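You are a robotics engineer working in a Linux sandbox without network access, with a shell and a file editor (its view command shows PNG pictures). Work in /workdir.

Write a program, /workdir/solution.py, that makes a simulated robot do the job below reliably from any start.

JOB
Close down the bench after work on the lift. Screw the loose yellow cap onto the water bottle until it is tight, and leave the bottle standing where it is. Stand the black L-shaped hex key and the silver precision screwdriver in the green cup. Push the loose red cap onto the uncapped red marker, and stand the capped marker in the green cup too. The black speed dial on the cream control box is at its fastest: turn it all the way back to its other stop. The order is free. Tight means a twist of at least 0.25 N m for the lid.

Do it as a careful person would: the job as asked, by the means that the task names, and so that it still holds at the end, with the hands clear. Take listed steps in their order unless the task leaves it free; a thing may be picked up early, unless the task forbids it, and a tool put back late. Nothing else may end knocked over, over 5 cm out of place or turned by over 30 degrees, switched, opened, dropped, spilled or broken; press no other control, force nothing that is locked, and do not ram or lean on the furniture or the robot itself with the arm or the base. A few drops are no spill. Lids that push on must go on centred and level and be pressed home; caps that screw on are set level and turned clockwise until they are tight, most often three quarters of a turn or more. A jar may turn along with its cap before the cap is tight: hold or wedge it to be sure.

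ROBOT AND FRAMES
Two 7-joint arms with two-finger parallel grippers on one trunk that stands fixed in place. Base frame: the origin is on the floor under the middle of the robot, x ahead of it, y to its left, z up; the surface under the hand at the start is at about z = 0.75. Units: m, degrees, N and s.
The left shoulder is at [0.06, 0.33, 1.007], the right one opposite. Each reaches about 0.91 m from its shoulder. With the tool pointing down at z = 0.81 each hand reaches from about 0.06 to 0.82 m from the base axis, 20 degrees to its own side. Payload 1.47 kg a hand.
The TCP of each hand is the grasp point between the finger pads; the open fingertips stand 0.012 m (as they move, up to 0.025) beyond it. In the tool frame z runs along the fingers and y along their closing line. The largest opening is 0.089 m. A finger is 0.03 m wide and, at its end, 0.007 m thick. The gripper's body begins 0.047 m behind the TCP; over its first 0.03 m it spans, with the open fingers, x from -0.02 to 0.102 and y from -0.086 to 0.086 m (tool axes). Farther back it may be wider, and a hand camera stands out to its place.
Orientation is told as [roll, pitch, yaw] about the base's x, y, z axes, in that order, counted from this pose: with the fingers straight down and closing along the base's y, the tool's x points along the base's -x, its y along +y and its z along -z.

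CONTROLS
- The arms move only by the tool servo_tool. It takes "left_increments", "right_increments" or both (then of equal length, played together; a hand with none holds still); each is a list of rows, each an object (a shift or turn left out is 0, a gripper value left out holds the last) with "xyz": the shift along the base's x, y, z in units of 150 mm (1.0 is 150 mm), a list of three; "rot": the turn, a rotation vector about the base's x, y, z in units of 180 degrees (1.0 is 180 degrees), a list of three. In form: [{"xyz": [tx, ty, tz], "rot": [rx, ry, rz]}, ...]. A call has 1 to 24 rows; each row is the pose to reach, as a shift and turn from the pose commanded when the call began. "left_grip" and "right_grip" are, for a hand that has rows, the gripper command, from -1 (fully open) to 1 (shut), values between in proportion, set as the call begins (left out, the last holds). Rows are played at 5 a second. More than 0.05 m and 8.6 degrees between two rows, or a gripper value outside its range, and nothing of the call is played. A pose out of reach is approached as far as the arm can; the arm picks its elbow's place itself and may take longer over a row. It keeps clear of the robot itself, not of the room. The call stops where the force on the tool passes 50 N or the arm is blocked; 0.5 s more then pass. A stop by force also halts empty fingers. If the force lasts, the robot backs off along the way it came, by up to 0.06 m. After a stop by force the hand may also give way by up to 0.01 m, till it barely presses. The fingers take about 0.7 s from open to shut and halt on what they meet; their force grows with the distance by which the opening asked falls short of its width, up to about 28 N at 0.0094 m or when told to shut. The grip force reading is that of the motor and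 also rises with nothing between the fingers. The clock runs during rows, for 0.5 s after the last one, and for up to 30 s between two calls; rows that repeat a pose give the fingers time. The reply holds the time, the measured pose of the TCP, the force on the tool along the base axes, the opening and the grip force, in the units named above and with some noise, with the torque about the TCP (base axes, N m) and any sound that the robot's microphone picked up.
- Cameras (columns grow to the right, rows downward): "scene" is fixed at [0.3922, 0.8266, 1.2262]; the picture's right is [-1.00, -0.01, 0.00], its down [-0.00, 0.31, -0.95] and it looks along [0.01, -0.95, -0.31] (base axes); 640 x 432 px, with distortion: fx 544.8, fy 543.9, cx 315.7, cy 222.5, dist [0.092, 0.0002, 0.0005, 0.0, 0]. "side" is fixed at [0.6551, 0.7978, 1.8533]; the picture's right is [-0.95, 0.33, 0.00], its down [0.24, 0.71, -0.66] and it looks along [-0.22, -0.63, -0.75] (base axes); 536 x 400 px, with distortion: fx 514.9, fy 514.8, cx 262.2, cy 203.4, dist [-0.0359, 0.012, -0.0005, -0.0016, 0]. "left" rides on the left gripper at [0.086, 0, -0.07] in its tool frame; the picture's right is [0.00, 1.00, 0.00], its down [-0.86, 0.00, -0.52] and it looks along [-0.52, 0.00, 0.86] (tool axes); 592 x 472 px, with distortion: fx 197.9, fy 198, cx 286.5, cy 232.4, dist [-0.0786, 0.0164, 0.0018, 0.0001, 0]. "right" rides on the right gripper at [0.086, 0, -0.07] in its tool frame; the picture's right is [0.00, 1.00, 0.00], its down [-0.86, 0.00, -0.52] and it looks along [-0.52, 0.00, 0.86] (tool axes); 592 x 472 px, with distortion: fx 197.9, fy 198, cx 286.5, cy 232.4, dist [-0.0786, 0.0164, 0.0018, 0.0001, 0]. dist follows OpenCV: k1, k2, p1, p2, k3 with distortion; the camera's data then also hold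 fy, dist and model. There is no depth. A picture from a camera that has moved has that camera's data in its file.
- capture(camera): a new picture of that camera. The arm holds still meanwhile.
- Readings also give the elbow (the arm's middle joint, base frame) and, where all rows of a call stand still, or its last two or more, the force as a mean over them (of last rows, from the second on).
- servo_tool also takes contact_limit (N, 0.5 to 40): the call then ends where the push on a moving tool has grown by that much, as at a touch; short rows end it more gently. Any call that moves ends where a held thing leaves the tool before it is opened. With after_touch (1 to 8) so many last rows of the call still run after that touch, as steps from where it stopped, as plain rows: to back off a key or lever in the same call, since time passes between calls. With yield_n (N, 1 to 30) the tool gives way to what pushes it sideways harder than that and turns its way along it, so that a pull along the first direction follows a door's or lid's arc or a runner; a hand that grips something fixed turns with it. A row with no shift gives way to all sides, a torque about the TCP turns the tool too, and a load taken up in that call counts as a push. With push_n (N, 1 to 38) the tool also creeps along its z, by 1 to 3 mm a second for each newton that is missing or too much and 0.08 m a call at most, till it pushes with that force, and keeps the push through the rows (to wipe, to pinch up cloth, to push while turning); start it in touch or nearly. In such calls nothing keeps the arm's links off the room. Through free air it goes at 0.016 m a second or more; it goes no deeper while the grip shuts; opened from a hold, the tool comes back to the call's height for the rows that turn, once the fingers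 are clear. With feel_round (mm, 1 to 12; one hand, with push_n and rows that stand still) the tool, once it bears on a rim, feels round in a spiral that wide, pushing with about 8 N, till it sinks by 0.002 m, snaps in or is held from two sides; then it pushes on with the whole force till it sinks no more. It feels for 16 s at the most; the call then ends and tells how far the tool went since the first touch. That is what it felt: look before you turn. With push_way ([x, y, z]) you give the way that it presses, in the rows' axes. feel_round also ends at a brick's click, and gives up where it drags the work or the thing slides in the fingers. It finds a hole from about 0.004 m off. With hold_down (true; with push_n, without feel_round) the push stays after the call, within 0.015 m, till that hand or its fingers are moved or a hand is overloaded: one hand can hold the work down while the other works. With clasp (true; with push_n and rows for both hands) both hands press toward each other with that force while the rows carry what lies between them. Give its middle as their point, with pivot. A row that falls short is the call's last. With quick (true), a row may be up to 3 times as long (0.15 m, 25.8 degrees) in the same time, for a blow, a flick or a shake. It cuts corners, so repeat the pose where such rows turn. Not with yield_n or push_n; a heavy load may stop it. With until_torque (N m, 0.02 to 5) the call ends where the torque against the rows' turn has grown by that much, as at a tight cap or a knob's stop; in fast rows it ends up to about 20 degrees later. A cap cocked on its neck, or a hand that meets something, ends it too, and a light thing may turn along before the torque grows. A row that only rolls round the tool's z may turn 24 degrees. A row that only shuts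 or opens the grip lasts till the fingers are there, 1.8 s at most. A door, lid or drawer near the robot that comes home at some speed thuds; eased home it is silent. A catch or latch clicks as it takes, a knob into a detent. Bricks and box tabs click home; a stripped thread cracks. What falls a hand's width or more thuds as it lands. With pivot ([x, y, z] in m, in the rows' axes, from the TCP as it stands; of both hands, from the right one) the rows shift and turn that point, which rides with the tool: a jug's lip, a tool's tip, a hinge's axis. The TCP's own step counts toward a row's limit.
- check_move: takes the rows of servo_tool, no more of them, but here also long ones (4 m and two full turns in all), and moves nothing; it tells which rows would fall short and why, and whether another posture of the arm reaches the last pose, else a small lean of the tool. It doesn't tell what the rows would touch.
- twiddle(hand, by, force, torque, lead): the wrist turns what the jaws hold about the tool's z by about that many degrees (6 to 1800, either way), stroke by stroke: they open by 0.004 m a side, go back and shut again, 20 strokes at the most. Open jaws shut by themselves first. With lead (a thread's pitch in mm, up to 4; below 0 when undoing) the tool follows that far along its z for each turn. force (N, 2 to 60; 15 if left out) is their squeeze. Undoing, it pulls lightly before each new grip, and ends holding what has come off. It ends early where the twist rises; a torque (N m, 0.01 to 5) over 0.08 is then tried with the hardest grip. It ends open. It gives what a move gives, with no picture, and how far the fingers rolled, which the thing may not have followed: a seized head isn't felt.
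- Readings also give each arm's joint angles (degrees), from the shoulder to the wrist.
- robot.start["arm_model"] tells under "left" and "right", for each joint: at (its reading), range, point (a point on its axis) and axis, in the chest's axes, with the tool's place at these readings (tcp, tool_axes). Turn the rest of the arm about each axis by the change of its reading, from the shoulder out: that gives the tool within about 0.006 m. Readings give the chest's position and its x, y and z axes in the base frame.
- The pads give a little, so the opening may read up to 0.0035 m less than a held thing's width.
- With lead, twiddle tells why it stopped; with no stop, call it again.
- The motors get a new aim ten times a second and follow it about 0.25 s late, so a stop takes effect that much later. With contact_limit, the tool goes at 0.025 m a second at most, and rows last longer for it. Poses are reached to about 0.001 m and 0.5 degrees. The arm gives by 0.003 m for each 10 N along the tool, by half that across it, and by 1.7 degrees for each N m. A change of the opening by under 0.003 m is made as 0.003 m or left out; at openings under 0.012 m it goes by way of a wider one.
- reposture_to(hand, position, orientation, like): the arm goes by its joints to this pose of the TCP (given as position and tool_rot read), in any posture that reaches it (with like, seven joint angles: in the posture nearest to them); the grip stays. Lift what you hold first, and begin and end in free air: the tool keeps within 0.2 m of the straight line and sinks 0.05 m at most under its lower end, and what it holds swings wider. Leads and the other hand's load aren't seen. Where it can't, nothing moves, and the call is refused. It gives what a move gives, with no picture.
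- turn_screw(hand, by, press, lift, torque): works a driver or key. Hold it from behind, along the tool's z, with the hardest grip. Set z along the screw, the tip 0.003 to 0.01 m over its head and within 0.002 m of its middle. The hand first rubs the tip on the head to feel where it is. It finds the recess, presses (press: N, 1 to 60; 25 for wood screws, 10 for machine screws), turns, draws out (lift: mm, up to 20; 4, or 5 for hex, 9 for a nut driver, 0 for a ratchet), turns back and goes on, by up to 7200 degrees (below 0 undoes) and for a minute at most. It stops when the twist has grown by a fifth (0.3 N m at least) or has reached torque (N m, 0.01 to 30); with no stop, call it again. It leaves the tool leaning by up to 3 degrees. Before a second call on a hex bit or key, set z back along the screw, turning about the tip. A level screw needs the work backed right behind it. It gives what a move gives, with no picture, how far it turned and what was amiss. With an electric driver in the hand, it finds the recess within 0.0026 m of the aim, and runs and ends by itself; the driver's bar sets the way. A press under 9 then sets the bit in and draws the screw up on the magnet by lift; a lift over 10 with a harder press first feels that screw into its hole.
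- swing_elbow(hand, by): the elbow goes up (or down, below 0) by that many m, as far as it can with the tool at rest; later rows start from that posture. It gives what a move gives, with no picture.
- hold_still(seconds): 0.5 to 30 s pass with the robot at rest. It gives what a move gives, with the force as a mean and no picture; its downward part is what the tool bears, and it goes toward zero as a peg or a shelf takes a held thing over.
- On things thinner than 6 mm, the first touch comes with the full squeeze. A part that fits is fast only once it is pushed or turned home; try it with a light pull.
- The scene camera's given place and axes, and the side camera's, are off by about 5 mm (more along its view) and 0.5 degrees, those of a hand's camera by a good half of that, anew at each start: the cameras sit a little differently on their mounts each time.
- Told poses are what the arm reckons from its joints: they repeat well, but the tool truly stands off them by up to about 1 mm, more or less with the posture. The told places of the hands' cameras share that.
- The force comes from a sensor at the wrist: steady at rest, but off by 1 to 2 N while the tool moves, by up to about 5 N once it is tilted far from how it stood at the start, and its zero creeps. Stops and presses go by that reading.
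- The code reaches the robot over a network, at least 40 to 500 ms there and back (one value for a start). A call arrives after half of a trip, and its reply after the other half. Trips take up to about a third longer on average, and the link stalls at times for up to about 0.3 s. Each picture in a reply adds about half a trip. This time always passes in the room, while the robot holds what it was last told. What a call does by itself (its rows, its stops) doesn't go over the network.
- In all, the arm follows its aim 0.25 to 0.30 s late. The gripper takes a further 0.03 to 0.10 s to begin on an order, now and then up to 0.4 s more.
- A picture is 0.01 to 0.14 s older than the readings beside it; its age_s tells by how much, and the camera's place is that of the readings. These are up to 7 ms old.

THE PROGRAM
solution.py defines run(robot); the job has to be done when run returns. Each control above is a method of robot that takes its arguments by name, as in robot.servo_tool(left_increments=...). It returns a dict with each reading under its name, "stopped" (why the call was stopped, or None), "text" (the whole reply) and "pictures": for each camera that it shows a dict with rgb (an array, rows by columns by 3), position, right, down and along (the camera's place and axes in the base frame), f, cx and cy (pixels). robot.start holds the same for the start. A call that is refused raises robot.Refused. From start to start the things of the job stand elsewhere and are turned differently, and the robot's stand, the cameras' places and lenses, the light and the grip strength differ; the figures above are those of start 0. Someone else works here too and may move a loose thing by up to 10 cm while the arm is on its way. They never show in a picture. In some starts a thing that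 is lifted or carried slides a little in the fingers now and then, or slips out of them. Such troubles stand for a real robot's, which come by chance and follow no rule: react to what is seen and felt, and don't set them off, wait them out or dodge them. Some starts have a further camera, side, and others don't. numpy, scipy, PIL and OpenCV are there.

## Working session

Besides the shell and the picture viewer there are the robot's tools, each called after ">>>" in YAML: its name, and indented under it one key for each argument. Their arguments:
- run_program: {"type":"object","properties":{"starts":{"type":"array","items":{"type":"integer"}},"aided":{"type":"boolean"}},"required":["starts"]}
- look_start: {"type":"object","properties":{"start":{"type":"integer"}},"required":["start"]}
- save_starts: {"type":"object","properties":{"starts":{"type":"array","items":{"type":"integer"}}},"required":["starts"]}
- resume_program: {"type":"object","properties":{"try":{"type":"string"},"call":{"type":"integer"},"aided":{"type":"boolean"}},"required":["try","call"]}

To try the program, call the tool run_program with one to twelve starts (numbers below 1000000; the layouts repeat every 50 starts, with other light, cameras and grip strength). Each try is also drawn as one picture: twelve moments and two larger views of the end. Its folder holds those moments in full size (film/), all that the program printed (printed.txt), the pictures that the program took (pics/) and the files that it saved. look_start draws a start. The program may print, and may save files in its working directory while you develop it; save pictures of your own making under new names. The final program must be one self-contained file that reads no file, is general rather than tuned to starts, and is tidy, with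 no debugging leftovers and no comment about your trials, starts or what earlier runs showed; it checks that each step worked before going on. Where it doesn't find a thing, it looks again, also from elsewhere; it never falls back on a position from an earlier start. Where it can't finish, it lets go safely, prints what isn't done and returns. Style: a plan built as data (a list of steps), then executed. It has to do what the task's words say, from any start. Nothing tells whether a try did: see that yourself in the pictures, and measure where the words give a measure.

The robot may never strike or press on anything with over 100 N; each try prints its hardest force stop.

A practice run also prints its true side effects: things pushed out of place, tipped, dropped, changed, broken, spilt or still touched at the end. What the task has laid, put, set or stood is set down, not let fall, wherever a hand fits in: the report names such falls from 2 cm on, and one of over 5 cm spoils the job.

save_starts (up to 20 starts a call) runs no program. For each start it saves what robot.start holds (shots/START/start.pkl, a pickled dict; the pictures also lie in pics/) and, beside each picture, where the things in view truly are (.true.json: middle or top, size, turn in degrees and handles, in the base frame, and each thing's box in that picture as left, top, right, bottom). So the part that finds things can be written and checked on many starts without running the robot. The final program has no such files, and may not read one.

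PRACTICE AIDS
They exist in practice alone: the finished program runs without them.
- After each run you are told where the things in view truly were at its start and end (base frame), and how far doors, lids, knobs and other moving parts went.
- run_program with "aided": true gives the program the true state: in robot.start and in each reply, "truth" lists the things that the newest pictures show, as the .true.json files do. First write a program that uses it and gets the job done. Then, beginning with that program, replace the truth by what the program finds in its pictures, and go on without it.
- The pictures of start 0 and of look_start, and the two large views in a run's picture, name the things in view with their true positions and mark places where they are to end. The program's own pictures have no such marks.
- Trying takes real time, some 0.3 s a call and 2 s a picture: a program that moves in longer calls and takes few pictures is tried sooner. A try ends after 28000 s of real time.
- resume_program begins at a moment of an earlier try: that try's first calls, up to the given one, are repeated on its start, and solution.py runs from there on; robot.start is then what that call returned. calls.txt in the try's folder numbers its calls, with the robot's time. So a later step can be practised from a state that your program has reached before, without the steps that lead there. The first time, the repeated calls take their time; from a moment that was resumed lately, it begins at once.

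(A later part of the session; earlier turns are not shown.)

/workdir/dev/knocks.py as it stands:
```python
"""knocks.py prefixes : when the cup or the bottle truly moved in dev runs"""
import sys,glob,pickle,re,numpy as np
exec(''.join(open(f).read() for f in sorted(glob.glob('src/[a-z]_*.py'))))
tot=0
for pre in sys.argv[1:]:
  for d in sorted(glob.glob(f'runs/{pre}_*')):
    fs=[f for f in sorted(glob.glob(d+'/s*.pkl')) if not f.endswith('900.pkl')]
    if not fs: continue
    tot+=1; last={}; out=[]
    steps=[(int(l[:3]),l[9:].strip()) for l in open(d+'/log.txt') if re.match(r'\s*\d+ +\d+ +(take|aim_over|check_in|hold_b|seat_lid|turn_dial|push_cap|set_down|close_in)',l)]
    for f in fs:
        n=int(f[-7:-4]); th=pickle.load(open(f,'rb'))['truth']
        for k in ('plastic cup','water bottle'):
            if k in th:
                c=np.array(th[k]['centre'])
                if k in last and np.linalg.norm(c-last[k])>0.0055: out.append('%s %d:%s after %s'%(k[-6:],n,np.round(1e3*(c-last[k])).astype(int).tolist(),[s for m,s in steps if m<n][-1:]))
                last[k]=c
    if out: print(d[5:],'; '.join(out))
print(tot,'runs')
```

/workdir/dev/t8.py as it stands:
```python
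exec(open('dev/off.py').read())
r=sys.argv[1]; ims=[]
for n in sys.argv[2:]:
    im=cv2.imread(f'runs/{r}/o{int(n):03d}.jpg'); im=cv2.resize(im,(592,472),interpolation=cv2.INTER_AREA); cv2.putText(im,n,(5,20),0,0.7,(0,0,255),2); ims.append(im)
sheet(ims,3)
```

>>> run_program:
  starts: [150,151,152,153,154,155,156,157,158,159,160,161]
  aided: true

```text
start 150: the program ran to its end; ended at 476 s after 238 calls; force stops 0; side effects: none; picture: runs/047_start150/film.png
truly, at the start (base frame, m): water bottle middle [0.534, -0.026, 0.856], turned 8.0 degrees; hex key middle [0.342, 0.097, 0.752], turned 86.0 degrees; plastic cup middle [0.439, -0.018, 0.8], turned 14.0 degrees; permanent marker middle [0.449, 0.1, 0.759], turned -90.0 degrees; precision screwdriver middle [0.409, -0.152, 0.759], turned -161.0 degrees; speed dial middle [0.742, 0.097, 0.804], turned to 70.0 degrees (shut 0.0, open 70.0); marker cap middle [0.37, 0.261, 0.773], turned -90.0 degrees
truly, at the end (base frame, m): water bottle middle [0.534, -0.027, 0.856], turned 7.0 degrees; hex key middle [0.449, -0.018, 0.801], turned -136.0 degrees; plastic cup middle [0.439, -0.015, 0.8], turned 13.0 degrees; permanent marker middle [0.451, -0.022, 0.813], turned -52.0 degrees; precision screwdriver middle [0.439, 0.008, 0.837], turned 62.0 degrees; speed dial middle [0.742, 0.097, 0.804], turned to -0.0 degrees (shut 0.0, open 70.0); network plug tab middle [0.434, -0.559, 0.77], turned to -0.0 degrees (shut 0.0, open 14.0); ctrl key middle [0.43, -0.601, 0.774], slid to -0.0 (shut 0.0, open 0.002); network plug middle [0.434, -0.558, 0.762], turned -174.0 degrees; fn key middle [0.432, -0.622, 0.774], slid to -0.0 (shut 0.0, open 0.002); shift key middle [0.449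, -0.608, 0.774], slid to -0.0 (shut 0.0, open 0.002); super key middle [0.434, -0.64, 0.774], slid to -0.0 (shut 0.0, open 0.002); caps key middle [0.467, -0.601, 0.774], slid to -0.0 (shut 0.0, open 0.002); z key middle [0.452, -0.638, 0.774], slid to -0.0 (shut 0.0, open 0.002); alt key middle [0.436, -0.659, 0.774], slid to -0.0 (shut 0.0, open 0.002); a key middle [0.47, -0.627, 0.774], slid to -0.0 (shut 0.0, open 0.002)
truly, parts that move: speed dial turns from 0 (shut) to 70 (open) degrees: 70 at the start, -0 to 70 on the way, -0 at the end; down button slides from 0 (shut) to 3 (open) mm: -0 at the start, -0 to -0 on the way, -0 at the end; power switch turns from 0 (shut) to 20 (open) degrees: 20 at the start, 20 to 20 on the way, 20 at the end; probe button slides from 0 (shut) to 3 (open) mm: -0 at the start, -0 to -0 on the way, -0 at the end; up button slides from 0 (shut) to 3 (open) mm: -0 at the start, -0 to -0 on the way, -0 at the end; ctrl key slides from 0 (shut) to 2 (open) mm: -0 at the start, -0 to -0 on the way, -0 at the end; backtick key slides from 0 (shut) to 2 (open) mm: -0 at the start, -0 to -0 on the way, -0 at the end; tab key slides from 0 (shut) to 2 (open) mm: -0 at the start, -0 to -0 on the way, -0 at the end
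done: screw the lid onto the bottle
done: turn the speed dial to slow
done: stand the hex key in the cup
done: make room round the cup
done: stand the screwdriver in the cup
done: push the cap onto the marker
done: stand the marker in the cup

start 151: the program ran to its end; ended at 522 s after 254 calls; force stops 0; side effects: none; picture: runs/047_start151/film.png
truly, at the start (base frame, m): water bottle middle [0.403, -0.146, 0.856], turned -78.0 degrees; hex key middle [0.45, 0.377, 0.752], turned -3.0 degrees; plastic cup middle [0.567, -0.152, 0.8], turned -64.0 degrees; permanent marker middle [0.499, 0.0, 0.759], turned -90.0 degrees; precision screwdriver middle [0.374, -0.415, 0.759], turned 106.0 degrees; speed dial middle [0.792, -0.003, 0.804], turned to 70.0 degrees (shut 0.0, open 70.0); marker cap middle [0.42, 0.161, 0.773], turned -90.0 degrees
truly, at the end (base frame, m): water bottle middle [0.403, -0.147, 0.856], turned -80.0 degrees; hex key middle [0.57, -0.146, 0.798], turned -96.0 degrees; plastic cup middle [0.567, -0.152, 0.8], turned -64.0 degrees; permanent marker middle [0.556, -0.146, 0.812], turned 65.0 degrees; precision screwdriver middle [0.556, -0.174, 0.842], turned -98.0 degrees; speed dial middle [0.792, -0.003, 0.804], turned to 0.0 degrees (shut 0.0, open 70.0); network plug tab middle [0.484, -0.659, 0.77], turned to -0.0 degrees (shut 0.0, open 14.0); network plug middle [0.484, -0.658, 0.762], turned -174.0 degrees; ctrl key middle [0.48, -0.701, 0.774], slid to -0.0 (shut 0.0, open 0.002); lid middle [0.403, -0.147, 0.96], turned -124.0 degrees; shift key middle [0.499, -0.708, 0.774], slid to -0.0 (shut 0.0, open 0.002); caps key middle [0.517, -0.701, 0.774], slid to -0.0 (shut 0.0, open 0.002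); tab key middle [0.535, -0.697, 0.774], slid to -0.0 (shut 0.0, open 0.002); a key middle [0.52, -0.727, 0.774], slid to -0.0 (shut 0.0, open 0.002); backtick key middle [0.553, -0.69, 0.774], slid to -0.0 (shut 0.0, open 0.002); q key middle [0.538, -0.72, 0.774], slid to -0.0 (shut 0.0, open 0.002)
truly, parts that move: speed dial turns from 0 (shut) to 70 (open) degrees: 70 at the start, -0 to 70 on the way, 0 at the end; power switch turns from 0 (shut) to 20 (open) degrees: 20 at the start, 20 to 20 on the way, 20 at the end; down button slides from 0 (shut) to 3 (open) mm: -0 at the start, -0 to -0 on the way, -0 at the end; probe button slides from 0 (shut) to 3 (open) mm: -0 at the start, -0 to -0 on the way, -0 at the end; up button slides from 0 (shut) to 3 (open) mm: -0 at the start, -0 to -0 on the way, -0 at the end; cycle button slides from 0 (shut) to 3 (open) mm: -0 at the start, -0 to -0 on the way, -0 at the end; emergency stop slides from 0 (shut) to 7 (open) mm: 0 at the start, 0 to 0 on the way, 0 at the end; backtick key slides from 0 (shut) to 2 (open) mm: -0 at the start, -0 to -0 on the way, -0 at the end
done: screw the lid onto the bottle
done: turn the speed dial to slow
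done: stand the hex key in the cup
done: make room round the cup
done: stand the screwdriver in the cup
done: push the cap onto the marker
done: stand the marker in the cup

start 152: the program ran to its end; ended at 518 s after 242 calls; force stops 0; side effects: none; picture: runs/047_start152/film.png
truly, at the start (base frame, m): water bottle middle [0.382, -0.077, 0.856], turned 35.0 degrees; hex key middle [0.475, 0.398, 0.752], turned -35.0 degrees; plastic cup middle [0.567, 0.241, 0.8], turned -118.0 degrees; permanent marker middle [0.449, 0.1, 0.759], turned -90.0 degrees; precision screwdriver middle [0.486, -0.105, 0.759], turned 73.0 degrees; speed dial middle [0.742, 0.097, 0.804], turned to 70.0 degrees (shut 0.0, open 70.0); marker cap middle [0.37, 0.261, 0.773], turned -90.0 degrees
truly, at the end (base frame, m): water bottle middle [0.382, -0.077, 0.856], turned 34.0 degrees; hex key middle [0.584, 0.236, 0.801], turned 155.0 degrees; plastic cup middle [0.567, 0.241, 0.8], turned -119.0 degrees; permanent marker middle [0.56, 0.256, 0.814], turned -158.0 degrees; precision screwdriver middle [0.556, 0.229, 0.837], turned -143.0 degrees; speed dial middle [0.743, 0.096, 0.804], turned to 0.0 degrees (shut 0.0, open 70.0); network plug tab middle [0.434, -0.559, 0.77], turned to -0.0 degrees (shut 0.0, open 14.0); ctrl key middle [0.43, -0.601, 0.774], slid to -0.0 (shut 0.0, open 0.002); network plug middle [0.434, -0.558, 0.762], turned -174.0 degrees; fn key middle [0.432, -0.622, 0.774], slid to -0.0 (shut 0.0, open 0.002); shift key middle [0.449, -0.608, 0.774], slid to -0.0 (shut 0.0, open 0.002); super key middle [0.434, -0.64, 0.774], slid to -0.0 (shut 0.0, open 0.002); caps key middle [0.467, -0.601, 0.774], slid to -0.0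 (shut 0.0, open 0.002); z key middle [0.452, -0.638, 0.774], slid to -0.0 (shut 0.0, open 0.002); alt key middle [0.436, -0.659, 0.774], slid to -0.0 (shut 0.0, open 0.002); tab key middle [0.485, -0.597, 0.774], slid to -0.0 (shut 0.0, open 0.002)
truly, parts that move: speed dial turns from 0 (shut) to 70 (open) degrees: 70 at the start, -0 to 70 on the way, 0 at the end; power switch turns from 0 (shut) to 20 (open) degrees: 20 at the start, 20 to 20 on the way, 20 at the end; down button slides from 0 (shut) to 3 (open) mm: -0 at the start, -0 to -0 on the way, -0 at the end; probe button slides from 0 (shut) to 3 (open) mm: -0 at the start, -0 to -0 on the way, -0 at the end; up button slides from 0 (shut) to 3 (open) mm: -0 at the start, -0 to -0 on the way, -0 at the end; ctrl key slides from 0 (shut) to 2 (open) mm: -0 at the start, -0 to -0 on the way, -0 at the end; backtick key slides from 0 (shut) to 2 (open) mm: -0 at the start, -0 to -0 on the way, -0 at the end; tab key slides from 0 (shut) to 2 (open) mm: -0 at the start, -0 to -0 on the way, -0 at the end
done: screw the lid onto the bottle
done: turn the speed dial to slow
done: stand the hex key in the cup
done: make room round the cup
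done: stand the screwdriver in the cup
done: push the cap onto the marker
done: stand the marker in the cup

start 153: the program ran to its end; ended at 666 s after 309 calls; force stops 0; side effects: none; picture: runs/047_start153/film.png
truly, at the start (base frame, m): water bottle middle [0.456, 0.172, 0.856], turned 38.0 degrees; hex key middle [0.462, 0.321, 0.752], turned 82.0 degrees; plastic cup middle [0.57, 0.1, 0.8], turned -90.0 degrees; permanent marker middle [0.449, 0.05, 0.759], turned -90.0 degrees; precision screwdriver middle [0.564, -0.183, 0.759], turned 84.0 degrees; speed dial middle [0.742, 0.047, 0.804], turned to 70.0 degrees (shut 0.0, open 70.0); marker cap middle [0.37, 0.211, 0.773], turned -90.0 degrees
truly, at the end (base frame, m): water bottle middle [0.455, 0.172, 0.856], turned 37.0 degrees; hex key middle [0.58, 0.104, 0.799], turned 126.0 degrees; plastic cup middle [0.569, 0.1, 0.8], turned -90.0 degrees; permanent marker middle [0.586, 0.096, 0.813], turned 164.0 degrees; precision screwdriver middle [0.559, 0.09, 0.837], turned 74.0 degrees; speed dial middle [0.743, 0.047, 0.804], turned to 0.0 degrees (shut 0.0, open 70.0); network plug tab middle [0.434, -0.609, 0.77], turned to -0.0 degrees (shut 0.0, open 14.0); network plug middle [0.434, -0.608, 0.762], turned -174.0 degrees; ctrl key middle [0.43, -0.651, 0.774], slid to -0.0 (shut 0.0, open 0.002); fn key middle [0.432, -0.672, 0.774], slid to -0.0 (shut 0.0, open 0.002); shift key middle [0.449, -0.658, 0.774], slid to -0.0 (shut 0.0, open 0.002); caps key middle [0.467, -0.651, 0.774], slid to -0.0 (shut 0.0, open 0.002); super key middle [0.434, -0.69, 0.774], slid to -0.0 (shut 0.0, open 0.002); tab key middle [0.485, -0.647, 0.774], slid to -0.0 (shut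 0.0, open 0.002); z key middle [0.453, -0.688, 0.774], slid to -0.0 (shut 0.0, open 0.002); a key middle [0.47, -0.677, 0.774], slid to -0.0 (shut 0.0, open 0.002)
truly, parts that move: speed dial turns from 0 (shut) to 70 (open) degrees: 70 at the start, -0 to 70 on the way, 0 at the end; power switch turns from 0 (shut) to 20 (open) degrees: 20 at the start, 20 to 20 on the way, 20 at the end; down button slides from 0 (shut) to 3 (open) mm: -0 at the start, -0 to -0 on the way, -0 at the end; backtick key slides from 0 (shut) to 2 (open) mm: -0 at the start, -0 to -0 on the way, -0 at the end; ctrl key slides from 0 (shut) to 2 (open) mm: -0 at the start, -0 to -0 on the way, -0 at the end; probe button slides from 0 (shut) to 3 (open) mm: -0 at the start, -0 to -0 on the way, -0 at the end; up button slides from 0 (shut) to 3 (open) mm: -0 at the start, -0 to -0 on the way, -0 at the end; cycle button slides from 0 (shut) to 3 (open) mm: -0 at the start, -0 to -0 on the way, -0 at the end
stand the screwdriver in the cup: the screwdriver slipped from the fingers
push the cap onto the marker: the marker slipped from the fingers
push the cap onto the marker: found no way to bring cap and marker together
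push the cap onto the marker: the cap slipped from the fingers
done: screw the lid onto the bottle
done: turn the speed dial to slow
done: stand the hex key in the cup
done: make room round the cup
done: stand the screwdriver in the cup
done: push the cap onto the marker
done: stand the marker in the cup

start 154: the program ran to its end; ended at 639 s after 285 calls; force stops 0; side effects: none; picture: runs/047_start154/film.png
truly, at the start (base frame, m): water bottle middle [0.49, -0.06, 0.856], turned 0.0 degrees; hex key middle [0.453, 0.132, 0.752], turned -114.0 degrees; plastic cup middle [0.616, 0.076, 0.8], turned -172.0 degrees; permanent marker middle [0.499, 0.05, 0.759], turned -90.0 degrees; precision screwdriver middle [0.512, -0.24, 0.759], turned -93.0 degrees; speed dial middle [0.792, 0.047, 0.804], turned to 70.0 degrees (shut 0.0, open 70.0); marker cap middle [0.42, 0.211, 0.773], turned -90.0 degrees
truly, at the end (base frame, m): water bottle middle [0.49, -0.061, 0.856], turned 3.0 degrees; hex key middle [0.615, 0.066, 0.799], turned 115.0 degrees; plastic cup middle [0.616, 0.076, 0.8], turned -172.0 degrees; permanent marker middle [0.616, 0.063, 0.813], turned -129.0 degrees; precision screwdriver middle [0.607, 0.098, 0.841], turned 135.0 degrees; speed dial middle [0.794, 0.046, 0.804], turned to 0.0 degrees (shut 0.0, open 70.0); network plug tab middle [0.484, -0.609, 0.77], turned to -0.0 degrees (shut 0.0, open 14.0); network plug middle [0.484, -0.608, 0.762], turned -174.0 degrees; ctrl key middle [0.48, -0.651, 0.774], slid to -0.0 (shut 0.0, open 0.002); fn key middle [0.482, -0.672, 0.774], slid to -0.0 (shut 0.0, open 0.002); shift key middle [0.499, -0.658, 0.774], slid to -0.0 (shut 0.0, open 0.002);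 super key middle [0.484, -0.69, 0.774], slid to -0.0 (shut 0.0, open 0.002); caps key middle [0.517, -0.651, 0.774], slid to -0.0 (shut 0.0, open 0.002); z key middle [0.502, -0.688, 0.774], slid to -0.0 (shut 0.0, open 0.002); alt key middle [0.486, -0.709, 0.774], slid to -0.0 (shut 0.0, open 0.002); tab key middle [0.535, -0.647, 0.774], slid to -0.0 (shut 0.0, open 0.002)
truly, parts that move: speed dial turns from 0 (shut) to 70 (open) degrees: 70 at the start, -0 to 70 on the way, 0 at the end; down button slides from 0 (shut) to 3 (open) mm: -0 at the start, -0 to -0 on the way, -0 at the end; power switch turns from 0 (shut) to 20 (open) degrees: 20 at the start, 20 to 20 on the way, 20 at the end; probe button slides from 0 (shut) to 3 (open) mm: -0 at the start, -0 to -0 on the way, -0 at the end; up button slides from 0 (shut) to 3 (open) mm: -0 at the start, -0 to -0 on the way, -0 at the end; cycle button slides from 0 (shut) to 3 (open) mm: -0 at the start, -0 to -0 on the way, -0 at the end; emergency stop slides from 0 (shut) to 7 (open) mm: 0 at the start, 0 to 0 on the way, 0 at the end; tab key slides from 0 (shut) to 2 (open) mm: -0 at the start, -0 to -0 on the way, -0 at the end
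stand the hex key in the cup: the key slipped from the fingers
stand the screwdriver in the cup: the screwdriver slipped from the fingers
done: screw the lid onto the bottle
done: turn the speed dial to slow
done: stand the hex key in the cup
done: make room round the cup
done: stand the screwdriver in the cup
done: push the cap onto the marker
done: stand the marker in the cup

start 155: the program ran to its end; ended at 554 s after 272 calls; force stops 0; side effects: none; picture: runs/047_start155/film.png
truly, at the start (base frame, m): water bottle middle [0.484, -0.03, 0.856], turned 46.0 degrees; hex key middle [0.488, 0.215, 0.752], turned -166.0 degrees; plastic cup middle [0.57, 0.1, 0.8], turned -90.0 degrees; permanent marker middle [0.449, 0.05, 0.759], turned -90.0 degrees; precision screwdriver middle [0.438, -0.276, 0.759], turned -18.0 degrees; speed dial middle [0.742, 0.047, 0.804], turned to 70.0 degrees (shut 0.0, open 70.0); marker cap middle [0.37, 0.211, 0.773], turned -90.0 degrees
truly, at the end (base frame, m): water bottle middle [0.484, -0.03, 0.856], turned 46.0 degrees; hex key middle [0.569, 0.102, 0.797], turned -134.0 degrees; plastic cup middle [0.572, 0.101, 0.8], turned -89.0 degrees; permanent marker middle [0.562, 0.1, 0.813], turned -61.0 degrees; precision screwdriver middle [0.593, 0.099, 0.835], turned -37.0 degrees; speed dial middle [0.744, 0.046, 0.804], turned to 0.0 degrees (shut 0.0, open 70.0); network plug tab middle [0.434, -0.609, 0.77], turned to -0.0 degrees (shut 0.0, open 14.0); network plug middle [0.434, -0.608, 0.762], turned -174.0 degrees; ctrl key middle [0.43, -0.651, 0.774], slid to -0.0 (shut 0.0, open 0.002); fn key middle [0.432, -0.672, 0.774], slid to -0.0 (shut 0.0, open 0.002); shift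 key middle [0.449, -0.658, 0.774], slid to -0.0 (shut 0.0, open 0.002); caps key middle [0.467, -0.651, 0.774], slid to -0.0 (shut 0.0, open 0.002); super key middle [0.434, -0.69, 0.774], slid to -0.0 (shut 0.0, open 0.002); tab key middle [0.485, -0.647, 0.774], slid to -0.0 (shut 0.0, open 0.002); z key middle [0.452, -0.688, 0.774], slid to -0.0 (shut 0.0, open 0.002); a key middle [0.47, -0.677, 0.774], slid to -0.0 (shut 0.0, open 0.002)
truly, parts that move: speed dial turns from 0 (shut) to 70 (open) degrees: 70 at the start, -0 to 70 on the way, 0 at the end; power switch turns from 0 (shut) to 20 (open) degrees: 20 at the start, 20 to 20 on the way, 20 at the end; down button slides from 0 (shut) to 3 (open) mm: -0 at the start, -0 to -0 on the way, -0 at the end; backtick key slides from 0 (shut) to 2 (open) mm: -0 at the start, -0 to -0 on the way, -0 at the end; ctrl key slides from 0 (shut) to 2 (open) mm: -0 at the start, -0 to -0 on the way, -0 at the end; tab key slides from 0 (shut) to 2 (open) mm: -0 at the start, -0 to -0 on the way, -0 at the end; probe button slides from 0 (shut) to 3 (open) mm: -0 at the start, -0 to -0 on the way, -0 at the end; up button slides from 0 (shut) to 3 (open) mm: -0 at the start, -0 to -0 on the way, -0 at the end
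stand the screwdriver in the cup: the screwdriver slipped from the fingers
done: screw the lid onto the bottle
done: turn the speed dial to slow
done: stand the hex key in the cup
done: make room round the cup
done: stand the screwdriver in the cup
done: push the cap onto the marker
done: stand the marker in the cup

start 156: the program ran to its end; ended at 595 s after 255 calls; force stops 0; side effects: none; picture: runs/047_start156/film.png
truly, at the start (base frame, m): water bottle middle [0.568, -0.303, 0.856], turned 146.0 degrees; hex key middle [0.468, 0.364, 0.752], turned -178.0 degrees; plastic cup middle [0.474, -0.107, 0.8], turned -124.0 degrees; permanent marker middle [0.449, 0.0, 0.759], turned -90.0 degrees; precision screwdriver middle [0.349, -0.47, 0.759], turned -101.0 degrees; speed dial middle [0.742, -0.003, 0.804], turned to 70.0 degrees (shut 0.0, open 70.0); short test block middle [0.65, 0.2, 0.787], turned -93.0 degrees; down button middle [0.738, 0.073, 0.798], slid to -0.0 (shut 0.0, open 0.003); probe button middle [0.741, 0.04, 0.798], slid to -0.0 (shut 0.0, open 0.003); ctrl key middle [0.43, -0.701, 0.774], slid to -0.0 (shut 0.0, open 0.002); power switch middle [0.742, 0.118, 0.798], turned to 20.0 degrees (shut 0.0, open 20.0); marker cap middle [0.37, 0.161, 0.773], turned -90.0 degrees; fn key middle [0.432, -0.722, 0.774], slid to -0.0 (shut 0.0, open 0.002); shift key middle [0.449, -0.708, 0.774], slid to -0.0 (shut 0.0, open 0.002); super key middle [0.434, -0.74, 0.774], slid to -0.0 (shut 0.0, open 0.002); network plug middle [0.434, -0.658, 0.762], turned -174.0 degrees
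truly, at the end (base frame, m): water bottle middle [0.567, -0.303, 0.856], turned 145.0 degrees; hex key middle [0.464, -0.1, 0.798], turned -5.0 degrees; plastic cup middle [0.474, -0.107, 0.8], turned -124.0 degrees; permanent marker middle [0.494, -0.104, 0.817], turned 41.0 degrees; precision screwdriver middle [0.467, -0.093, 0.837], turned 76.0 degrees; speed dial middle [0.742, -0.004, 0.804], turned to -0.0 degrees (shut 0.0, open 70.0); lid middle [0.567, -0.303, 0.96], turned -159.0 degrees; network plug tab middle [0.434, -0.659, 0.77], turned to -0.0 degrees (shut 0.0, open 14.0); network plug middle [0.434, -0.658, 0.762], turned -174.0 degrees; ctrl key middle [0.43, -0.701, 0.774], slid to -0.0 (shut 0.0, open 0.002); shift key middle [0.449, -0.708, 0.774], slid to -0.0 (shut 0.0, open 0.002); fn key middle [0.432, -0.722, 0.774], slid to -0.0 (shut 0.0, open 0.002); caps key middle [0.467, -0.701, 0.774], slid to -0.0 (shut 0.0, open 0.002); tab key middle [0.485, -0.697, 0.774], slid to -0.0 (shut 0.0, open 0.002); super key middle [0.434, -0.74, 0.774], slid to -0.0 (shut 0.0, open 0.002); backtick key middle [0.503, -0.69, 0.774], slid to -0.0 (shut 0.0, open 0.002)
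truly, parts that move: speed dial turns from 0 (shut) to 70 (open) degrees: 70 at the start, -0 to 70 on the way, -0 at the end; down button slides from 0 (shut) to 3 (open) mm: -0 at the start, -0 to -0 on the way, -0 at the end; probe button slides from 0 (shut) to 3 (open) mm: -0 at the start, -0 to -0 on the way, -0 at the end; ctrl key slides from 0 (shut) to 2 (open) mm: -0 at the start, -0 to -0 on the way, -0 at the end; power switch turns from 0 (shut) to 20 (open) degrees: 20 at the start, 20 to 20 on the way, 20 at the end; fn key slides from 0 (shut) to 2 (open) mm: -0 at the start, -0 to -0 on the way, -0 at the end; shift key slides from 0 (shut) to 2 (open) mm: -0 at the start, -0 to -0 on the way, -0 at the end; super key slides from 0 (shut) to 2 (open) mm: -0 at the start, -0 to -0 on the way, -0 at the end
done: screw the lid onto the bottle
done: turn the speed dial to slow
done: stand the hex key in the cup
done: make room round the cup
done: stand the screwdriver in the cup
done: push the cap onto the marker
done: stand the marker in the cup

start 157: the program ran to its end; ended at 514 s after 247 calls; force stops 0; side effects: none; picture: runs/047_start157/film.png
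truly, at the start (base frame, m): water bottle middle [0.464, -0.097, 0.856], turned 46.0 degrees; hex key middle [0.434, 0.181, 0.752], turned 95.0 degrees; plastic cup middle [0.501, 0.282, 0.8], turned -2.0 degrees; permanent marker middle [0.399, 0.1, 0.759], turned -90.0 degrees; precision screwdriver middle [0.326, -0.127, 0.759], turned -135.0 degrees; speed dial middle [0.692, 0.097, 0.804], turned to 70.0 degrees (shut 0.0, open 70.0); marker cap middle [0.32, 0.261, 0.773], turned -90.0 degrees; short test block middle [0.6, 0.3, 0.787], turned -93.0 degrees; middle test block middle [0.68, 0.315, 0.795], turned -88.0 degrees
truly, at the end (base frame, m): water bottle middle [0.463, -0.096, 0.856], turned 45.0 degrees; hex key middle [0.496, 0.284, 0.801], turned 11.0 degrees; plastic cup middle [0.502, 0.281, 0.8], turned -1.0 degrees; permanent marker middle [0.513, 0.27, 0.813], turned -122.0 degrees; precision screwdriver middle [0.508, 0.303, 0.837], turned 39.0 degrees; speed dial middle [0.692, 0.097, 0.804], turned to 0.0 degrees (shut 0.0, open 70.0); network plug tab middle [0.384, -0.559, 0.77], turned to -0.0 degrees (shut 0.0, open 14.0); ctrl key middle [0.38, -0.601, 0.774], slid to -0.0 (shut 0.0, open 0.002); network plug middle [0.384, -0.558, 0.762], turned -174.0 degrees; fn key middle [0.382, -0.622, 0.774], slid to -0.0 (shut 0.0, open 0.002); shift key middle [0.399, -0.608, 0.774], slid to -0.0 (shut 0.0, open 0.002); caps key middle [0.417, -0.601, 0.774], slid to -0.0 (shut 0.0, open 0.002); super key middle [0.384, -0.64, 0.774], slid to -0.0 (shut 0.0, open 0.002); tab key middle [0.435, -0.597, 0.774], slid to -0.0 (shut 0.0, open 0.002); z key middle [0.402, -0.638, 0.774], slid to -0.0 (shut 0.0, open 0.002); a key middle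 [0.42, -0.627, 0.774], slid to -0.0 (shut 0.0, open 0.002)
truly, parts that move: speed dial turns from 0 (shut) to 70 (open) degrees: 70 at the start, -0 to 70 on the way, 0 at the end; power switch turns from 0 (shut) to 20 (open) degrees: 20 at the start, 20 to 20 on the way, 20 at the end; down button slides from 0 (shut) to 3 (open) mm: -0 at the start, -0 to -0 on the way, -0 at the end; probe button slides from 0 (shut) to 3 (open) mm: -0 at the start, -0 to -0 on the way, -0 at the end; up button slides from 0 (shut) to 3 (open) mm: -0 at the start, -0 to -0 on the way, -0 at the end; cycle button slides from 0 (shut) to 3 (open) mm: -0 at the start, -0 to -0 on the way, -0 at the end; backtick key slides from 0 (shut) to 2 (open) mm: -0 at the start, -0 to -0 on the way, -0 at the end; tab key slides from 0 (shut) to 2 (open) mm: -0 at the start, -0 to -0 on the way, -0 at the end
done: screw the lid onto the bottle
done: turn the speed dial to slow
done: stand the hex key in the cup
done: make room round the cup
done: stand the screwdriver in the cup
done: push the cap onto the marker
done: stand the marker in the cup

start 158: the program ran to its end; ended at 519 s after 246 calls; force stops 0; side effects: none; picture: runs/047_start158/film.png
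truly, at the start (base frame, m): water bottle middle [0.32, -0.209, 0.856], turned -100.0 degrees; hex key middle [0.346, 0.265, 0.752], turned -97.0 degrees; plastic cup middle [0.453, -0.09, 0.8], turned 68.0 degrees; permanent marker middle [0.399, 0.0, 0.759], turned -90.0 degrees; precision screwdriver middle [0.34, -0.465, 0.759], turned -95.0 degrees; speed dial middle [0.692, -0.003, 0.804], turned to 70.0 degrees (shut 0.0, open 70.0); lid middle [0.6, -0.2, 0.756], turned -90.0 degrees; usb stick middle [0.564, -0.117, 0.754], turned -20.0 degrees; marker cap middle [0.32, 0.161, 0.773], turned -90.0 degrees
truly, at the end (base frame, m): water bottle middle [0.32, -0.208, 0.856], turned -99.0 degrees; hex key middle [0.454, -0.105, 0.799], turned 92.0 degrees; plastic cup middle [0.453, -0.092, 0.8], turned 69.0 degrees; permanent marker middle [0.451, -0.108, 0.813], turned 117.0 degrees; precision screwdriver middle [0.446, -0.07, 0.84], turned 80.0 degrees; speed dial middle [0.692, -0.003, 0.804], turned to -0.0 degrees (shut 0.0, open 70.0); lid middle [0.32, -0.208, 0.96], turned 5.0 degrees; network plug tab middle [0.384, -0.659, 0.77], turned to -0.0 degrees (shut 0.0, open 14.0); network plug middle [0.384, -0.658, 0.762], turned -174.0 degrees; ctrl key middle [0.38, -0.701, 0.774], slid to -0.0 (shut 0.0, open 0.002); shift key middle [0.399, -0.708, 0.774], slid to -0.0 (shut 0.0, open 0.002); caps key middle [0.417, -0.701, 0.774], slid to -0.0 (shut 0.0, open 0.002); fn key middle [0.382, -0.722, 0.774], slid to -0.0 (shut 0.0, open 0.002); tab key middle [0.435, -0.697, 0.774], slid to -0.0 (shut 0.0, open 0.002); backtick key middle [0.453, -0.69, 0.774], slid to -0.0 (shut 0.0, open 0.002); super key middle [0.384, -0.74, 0.774], slid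 to -0.0 (shut 0.0, open 0.002)
truly, parts that move: speed dial turns from 0 (shut) to 70 (open) degrees: 70 at the start, -0 to 70 on the way, -0 at the end; power switch turns from 0 (shut) to 20 (open) degrees: 20 at the start, 20 to 20 on the way, 20 at the end; down button slides from 0 (shut) to 3 (open) mm: -0 at the start, -0 to -0 on the way, -0 at the end; up button slides from 0 (shut) to 3 (open) mm: -0 at the start, -0 to -0 on the way, -0 at the end; probe button slides from 0 (shut) to 3 (open) mm: -0 at the start, -0 to -0 on the way, -0 at the end; cycle button slides from 0 (shut) to 3 (open) mm: -0 at the start, -0 to -0 on the way, -0 at the end; emergency stop slides from 0 (shut) to 7 (open) mm: 0 at the start, 0 to 0 on the way, 0 at the end; backtick key slides from 0 (shut) to 2 (open) mm: -0 at the start, -0 to -0 on the way, -0 at the end
done: screw the lid onto the bottle
done: turn the speed dial to slow
done: stand the hex key in the cup
done: make room round the cup
done: stand the screwdriver in the cup
done: push the cap onto the marker
done: stand the marker in the cup

start 159: the program ran to its end; ended at 540 s after 268 calls; force stops 0; side effects: none; picture: runs/047_start159/film.png
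truly, at the start (base frame, m): water bottle middle [0.514, -0.297, 0.856], turned -95.0 degrees; hex key middle [0.431, 0.302, 0.752], turned -33.0 degrees; plastic cup middle [0.428, 0.185, 0.8], turned 109.0 degrees; permanent marker middle [0.399, 0.0, 0.759], turned -90.0 degrees; precision screwdriver middle [0.406, -0.195, 0.759], turned -87.0 degrees; speed dial middle [0.692, -0.003, 0.804], turned to 70.0 degrees (shut 0.0, open 70.0); marker cap middle [0.32, 0.161, 0.773], turned -90.0 degrees; short test block middle [0.6, 0.2, 0.787], turned -93.0 degrees; down button middle [0.688, 0.073, 0.798], slid to -0.0 (shut 0.0, open 0.003); power switch middle [0.692, 0.118, 0.798], turned to 20.0 degrees (shut 0.0, open 20.0); probe button middle [0.691, 0.04, 0.798], slid to -0.0 (shut 0.0, open 0.003); middle test block middle [0.68, 0.215, 0.795], turned -88.0 degrees
truly, at the end (base frame, m): water bottle middle [0.514, -0.297, 0.856], turned -95.0 degrees; hex key middle [0.426, 0.203, 0.801], turned -82.0 degrees; plastic cup middle [0.428, 0.185, 0.8], turned 110.0 degrees; permanent marker middle [0.418, 0.177, 0.813], turned -70.0 degrees; precision screwdriver middle [0.442, 0.181, 0.837], turned -1.0 degrees; speed dial middle [0.692, -0.003, 0.804], turned to 0.0 degrees (shut 0.0, open 70.0); lid middle [0.514, -0.297, 0.96], turned -154.0 degrees; network plug tab middle [0.384, -0.659, 0.77], turned to -0.0 degrees (shut 0.0, open 14.0); network plug middle [0.384, -0.658, 0.762], turned -174.0 degrees; ctrl key middle [0.38, -0.701, 0.774], slid to -0.0 (shut 0.0, open 0.002); shift key middle [0.399, -0.708, 0.774], slid to -0.0 (shut 0.0, open 0.002); caps key middle [0.417, -0.701, 0.774], slid to -0.0 (shut 0.0, open 0.002); fn key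 middle [0.382, -0.722, 0.774], slid to -0.0 (shut 0.0, open 0.002); tab key middle [0.435, -0.697, 0.774], slid to -0.0 (shut 0.0, open 0.002); backtick key middle [0.453, -0.69, 0.774], slid to -0.0 (shut 0.0, open 0.002); super key middle [0.384, -0.74, 0.774], slid to -0.0 (shut 0.0, open 0.002)
truly, parts that move: speed dial turns from 0 (shut) to 70 (open) degrees: 70 at the start, -0 to 70 on the way, 0 at the end; down button slides from 0 (shut) to 3 (open) mm: -0 at the start, -0 to -0 on the way, -0 at the end; power switch turns from 0 (shut) to 20 (open) degrees: 20 at the start, 20 to 20 on the way, 20 at the end; probe button slides from 0 (shut) to 3 (open) mm: -0 at the start, -0 to -0 on the way, -0 at the end; up button slides from 0 (shut) to 3 (open) mm: -0 at the start, -0 to -0 on the way, -0 at the end; cycle button slides from 0 (shut) to 3 (open) mm: -0 at the start, -0 to -0 on the way, -0 at the end; emergency stop slides from 0 (shut) to 7 (open) mm: 0 at the start, 0 to 0 on the way, 0 at the end; ctrl key slides from 0 (shut) to 2 (open) mm: -0 at the start, -0 to -0 on the way, -0 at the end
done: screw the lid onto the bottle
done: turn the speed dial to slow
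done: stand the hex key in the cup
done: make room round the cup
done: stand the screwdriver in the cup
done: push the cap onto the marker
done: stand the marker in the cup

start 160: the program ran to its end; ended at 909 s after 437 calls; force stops 0; side effects: water tipped; water was pushed out of place; marker is still touched; picture: runs/047_start160/film.png
truly, at the start (base frame, m): water bottle middle [0.538, 0.01, 0.856], turned -176.0 degrees; hex key middle [0.48, 0.448, 0.752], turned 68.0 degrees; plastic cup middle [0.481, 0.185, 0.8], turned 51.0 degrees; permanent marker middle [0.449, 0.1, 0.759], turned -90.0 degrees; precision screwdriver middle [0.37, -0.164, 0.759], turned -95.0 degrees; speed dial middle [0.742, 0.097, 0.804], turned to 70.0 degrees (shut 0.0, open 70.0); marker cap middle [0.37, 0.261, 0.773], turned -90.0 degrees; usb stick middle [0.614, -0.017, 0.754], turned -20.0 degrees
truly, at the end (base frame, m): water bottle middle [0.489, -0.119, 0.781], turned 172.0 degrees; hex key middle [0.476, 0.183, 0.797], turned 23.0 degrees; plastic cup middle [0.481, 0.185, 0.8], turned 51.0 degrees; permanent marker middle [0.295, -0.507, 1.06], turned -129.0 degrees; precision screwdriver middle [0.485, 0.168, 0.834], turned -77.0 degrees; speed dial middle [0.742, 0.097, 0.804], turned to -0.0 degrees (shut 0.0, open 70.0); marker cap middle [0.312, -0.557, 1.067], turned 19.0 degrees; network plug tab middle [0.434, -0.559, 0.77], turned to -0.0 degrees (shut 0.0, open 14.0); ctrl key middle [0.43, -0.601, 0.774], slid to -0.0 (shut 0.0, open 0.002); network plug middle [0.434, -0.558, 0.762], turned -174.0 degrees; fn key middle [0.432, -0.622, 0.774], slid to -0.0 (shut 0.0, open 0.002); shift key middle [0.449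, -0.608, 0.774], slid to -0.0 (shut 0.0, open 0.002); super key middle [0.434, -0.64, 0.774], slid to -0.0 (shut 0.0, open 0.002); caps key middle [0.467, -0.601, 0.774], slid to -0.0 (shut 0.0, open 0.002); z key middle [0.452, -0.638, 0.774], slid to -0.0 (shut 0.0, open 0.002); alt key middle [0.436, -0.659, 0.774], slid to -0.0 (shut 0.0, open 0.002)
truly, parts that move: speed dial turns from 0 (shut) to 70 (open) degrees: 70 at the start, -0 to 70 on the way, -0 at the end; power switch turns from 0 (shut) to 20 (open) degrees: 20 at the start, 20 to 20 on the way, 20 at the end; down button slides from 0 (shut) to 3 (open) mm: -0 at the start, -0 to -0 on the way, -0 at the end; probe button slides from 0 (shut) to 3 (open) mm: -0 at the start, -0 to -0 on the way, -0 at the end; up button slides from 0 (shut) to 3 (open) mm: -0 at the start, -0 to -0 on the way, -0 at the end; ctrl key slides from 0 (shut) to 2 (open) mm: -0 at the start, -0 to -0 on the way, -0 at the end; backtick key slides from 0 (shut) to 2 (open) mm: -0 at the start, -0 to -0 on the way, -0 at the end; tab key slides from 0 (shut) to 2 (open) mm: -0 at the start, -0 to -0 on the way, -0 at the end
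stand the hex key in the cup: the key slipped from the fingers
push the cap onto the marker: the marker is not to be seen in the hand
push the cap onto the marker: the cap slipped from the fingers
push the cap onto the marker: the cap is not to be seen
get free: found no place to set down the marker
push the cap onto the marker: the cap is not to be seen
get free: found no place to set down the marker
let go: found no place to set down the marker
push the cap onto the marker: the cap is not to be seen
get free: found no place to set down the marker
push the cap onto the marker: the cap is not to be seen
get free: found no place to set down the marker
push the cap onto the marker: the cap is not to be seen
get free: found no place to set down the marker
push the cap onto the marker: the cap is not to be seen
get free: found no place to set down the marker
let go: found no place to set down the marker
push the cap onto the marker: the cap is not to be seen
get free: found no place to set down the marker
push the cap onto the marker: the cap is not to be seen
get free: found no place to set down the marker
push the cap onto the marker: the cap is not to be seen
get free: found no place to set down the marker
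push the cap onto the marker: the cap is not to be seen
get free: found no place to set down the marker
let go: found no place to set down the marker
done: screw the lid onto the bottle
done: turn the speed dial to slow
done: stand the hex key in the cup
done: make room round the cup
done: stand the screwdriver in the cup
NOT done: push the cap onto the marker
NOT done: stand the marker in the cup

start 161: the program ran to its end; ended at 671 s after 311 calls; force stops 0; side effects: none; picture: runs/047_start161/film.png
truly, at the start (base frame, m): water bottle middle [0.422, 0.104, 0.856], turned -179.0 degrees; hex key middle [0.385, 0.318, 0.752], turned -4.0 degrees; plastic cup middle [0.534, 0.126, 0.8], turned -66.0 degrees; permanent marker middle [0.449, 0.0, 0.759], turned -90.0 degrees; precision screwdriver middle [0.331, -0.288, 0.759], turned 93.0 degrees; speed dial middle [0.742, -0.003, 0.804], turned to 70.0 degrees (shut 0.0, open 70.0); marker cap middle [0.37, 0.161, 0.773], turned -90.0 degrees
truly, at the end (base frame, m): water bottle middle [0.423, 0.104, 0.856], turned -178.0 degrees; hex key middle [0.532, 0.135, 0.798], turned -51.0 degrees; plastic cup middle [0.534, 0.126, 0.8], turned -66.0 degrees; permanent marker middle [0.55, 0.112, 0.818], turned -90.0 degrees; precision screwdriver middle [0.536, 0.142, 0.837], turned 69.0 degrees; speed dial middle [0.742, -0.003, 0.804], turned to 0.0 degrees (shut 0.0, open 70.0); network plug tab middle [0.434, -0.659, 0.77], turned to -0.0 degrees (shut 0.0, open 14.0); network plug middle [0.434, -0.658, 0.762], turned -174.0 degrees; ctrl key middle [0.43, -0.701, 0.774], slid to -0.0 (shut 0.0, open 0.002); shift key middle [0.449, -0.708, 0.774], slid to -0.0 (shut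 0.0, open 0.002); fn key middle [0.432, -0.722, 0.774], slid to -0.0 (shut 0.0, open 0.002); caps key middle [0.467, -0.701, 0.774], slid to -0.0 (shut 0.0, open 0.002); tab key middle [0.485, -0.697, 0.774], slid to -0.0 (shut 0.0, open 0.002); backtick key middle [0.503, -0.69, 0.774], slid to -0.0 (shut 0.0, open 0.002); esc key middle [0.519, -0.688, 0.774], slid to -0.0 (shut 0.0, open 0.002); one key middle [0.505, -0.709, 0.774], slid to -0.0 (shut 0.0, open 0.002)
truly, parts that move: speed dial turns from 0 (shut) to 70 (open) degrees: 70 at the start, -0 to 70 on the way, 0 at the end; power switch turns from 0 (shut) to 20 (open) degrees: 20 at the start, 20 to 20 on the way, 20 at the end; down button slides from 0 (shut) to 3 (open) mm: -0 at the start, -0 to -0 on the way, -0 at the end; probe button slides from 0 (shut) to 3 (open) mm: -0 at the start, -0 to -0 on the way, -0 at the end; up button slides from 0 (shut) to 3 (open) mm: -0 at the start, -0 to -0 on the way, -0 at the end; cycle button slides from 0 (shut) to 3 (open) mm: -0 at the start, -0 to -0 on the way, -0 at the end; emergency stop slides from 0 (shut) to 7 (open) mm: 0 at the start, 0 to 0 on the way, 0 at the end; shift key slides from 0 (shut) to 2 (open) mm: -0 at the start, -0 to -0 on the way, -0 at the end
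stand the screwdriver in the cup: the screwdriver slipped from the fingers
done: screw the lid onto the bottle
done: turn the speed dial to slow
done: stand the hex key in the cup
done: make room round the cup
done: stand the screwdriver in the cup
done: push the cap onto the marker
done: stand the marker in the cup
```

```bash
cd /workdir; W=230 dev/L 047_start160 "cap_marker" 62 | cut -c1-215 | grep -v "found \|clutter"
```

```text
196  449 cap_marker
196  449  take marker
200  463  close_in right marker
201  463  refit marker at [450,100,759] err [0.7,0.3,0] dyaw 0.2
204  467  refit marker at [450,101,759] err [0.7,0.7,0] dyaw -0.2
207  473  . r 1 rows {right_grip: 1.0} -> [422.6,101.5,781.6] op 17.6 F [2.1,0.4,-0.5] M [-0.09,0.2,0] 
209  476  lifted inward [462,84,852]
209  476  take cap
213  485  close_in left cap
214  485  refit cap at [369,258,773] err [-0.8,-3,0] tilt 0/0
217  490  refit cap at [369,259,773] err [-0.6,-1.9,0] tilt 0/0
220  495  . l 1 rows {left_grip: 1.0} -> [368.9,258.7,798.1] op 17.6 F [0.1,0.5,0] M [-0.06,0.03,0] 
222  498  lifted inward [444,270,869]
229  512  load marker match 0.79 at [549,-305,984] err [0.4,-0.1,6.4] dyaw 46.6 grip [-23.5,-0,-15.3] [0.45,-0,0.89]
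229  512  load cap match 0.86 at [584,-200,1017] err [-0.6,-0.6,-0.2] dyaw 175.2 grip [-0.2,-0.1,45.7] [0.09,-0,-1]
229  512  cap in marker frame [-0.4,43,142.3] [-0.096,0.414,0.905]
232  516  cap in marker frame [0.1,1.8,124.7] [0.002,-0.001,1]
235  517  cap in marker frame [-0.4,-0,125] [0.002,0.001,1]
236  519  push_cap right left
236  519  gap 36.0
237  524  . l 21 rows {cl: 4.0} -> [563.4,-231.3,968.4] op 17.6 F [0.6,0.4,-0.3] M [-0.01,-0.02,-0.11] ST21 the force  []
237  524  gap 2.1
238  527  . l 10 rows {push_n: 22,push_way: [-0.24,-0.96,0.17]} -> [565.9,-247.4,968.4] op 17.6 F [3.3,18.9,-2.6] M [0,-0.03,-0.25] 
239  530  . l 10 rows {push_n: 32,push_way: [-0.24,-0.96,0.17]} -> [561.9,-273.4,972.1] op 17.6 F [4.2,23,-4.1] M [-0.07,-0.01,-0.08] None snap,thud []
240  532  . l 6 rows {push_n: 4,push_way: [-0.24,-0.96,0.17]} -> [559.5,-265,971.4] op 17.6 F [2.5,6.6,-2.6] M [0.15,-0.03,0.16] 
242  532  load marker match 0.08 at [550,-311,986] err [7.1,24.7,3.7] dyaw 60.2 grip [-23.5,-0,-15.3] [0.45,-0,0.89]
242  532  TROUBLE the marker is not to be seen in the hand
242  532 recover
242  532 cap_marker
244  536  . l 24 rows {} -> [553.2,-269.7,1118.8] op 0.0 F [0.2,0.6,-0.2] M [-0.04,-0.01,-0.04] ST5 the held t  []
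245  540  TROUBLE the cap slipped from the fingers
245  540 recover
246  541 cap_marker
246  541  survey
264  575  TROUBLE the cap is not to be seen
264  575 recover
264  575  let_go
264  575  set_down right
264  575  NO ROUTE right 0
264  575 cap_marker
264  575  survey
285  612  TROUBLE the cap is not to be seen
285  612 recover
285  612  let_go
285  612  set_down right
285  612  NO ROUTE right 0
285  612 let_go
285  612  set_down right
285  612  NO ROUTE right 0
285  612 cap_marker
285  612  survey
303  648  TROUBLE the cap is not to be seen
303  648 recover
303  648  let_go
303  648  set_down right
303  648  NO ROUTE right 0
303  648 cap_marker
303  648  survey
```

```bash
cd /workdir && python dev/knocks.py 047 2>&1 | tail -8 | cut -c1-250; ls runs/047_start160/o2[4-9]*.jpg runs/047_start160/o3[0-2]*.jpg | xargs -n1 basename | tr '\n' ' '
```

```text
047_start160 bottle 241:[-47, -128, -76] after ['push_cap right left']
12 runs
o241.jpg o242.jpg o249.jpg o252.jpg o255.jpg o258.jpg o261.jpg o264.jpg o267.jpg o273.jpg o276.jpg o279.jpg o282.jpg o285.jpg o288.jpg o291.jpg o294.jpg o297.jpg o300.jpg o303.jpg o306.jpg o309.jpg o312.jpg o315.jpg o318.jpg o321.jpg o324.jpg o327.jpg 
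```

```bash
cd /workdir && ls runs/047_start160/o2[2-4]*.jpg | xargs -n1 basename | tr '\n' ' '; python dev/t8.py 047_start160 228 229 234 235 241 242
```

```text
o228.jpg o229.jpg o231.jpg o232.jpg o234.jpg o235.jpg o241.jpg o242.jpg o249.jpg 
```

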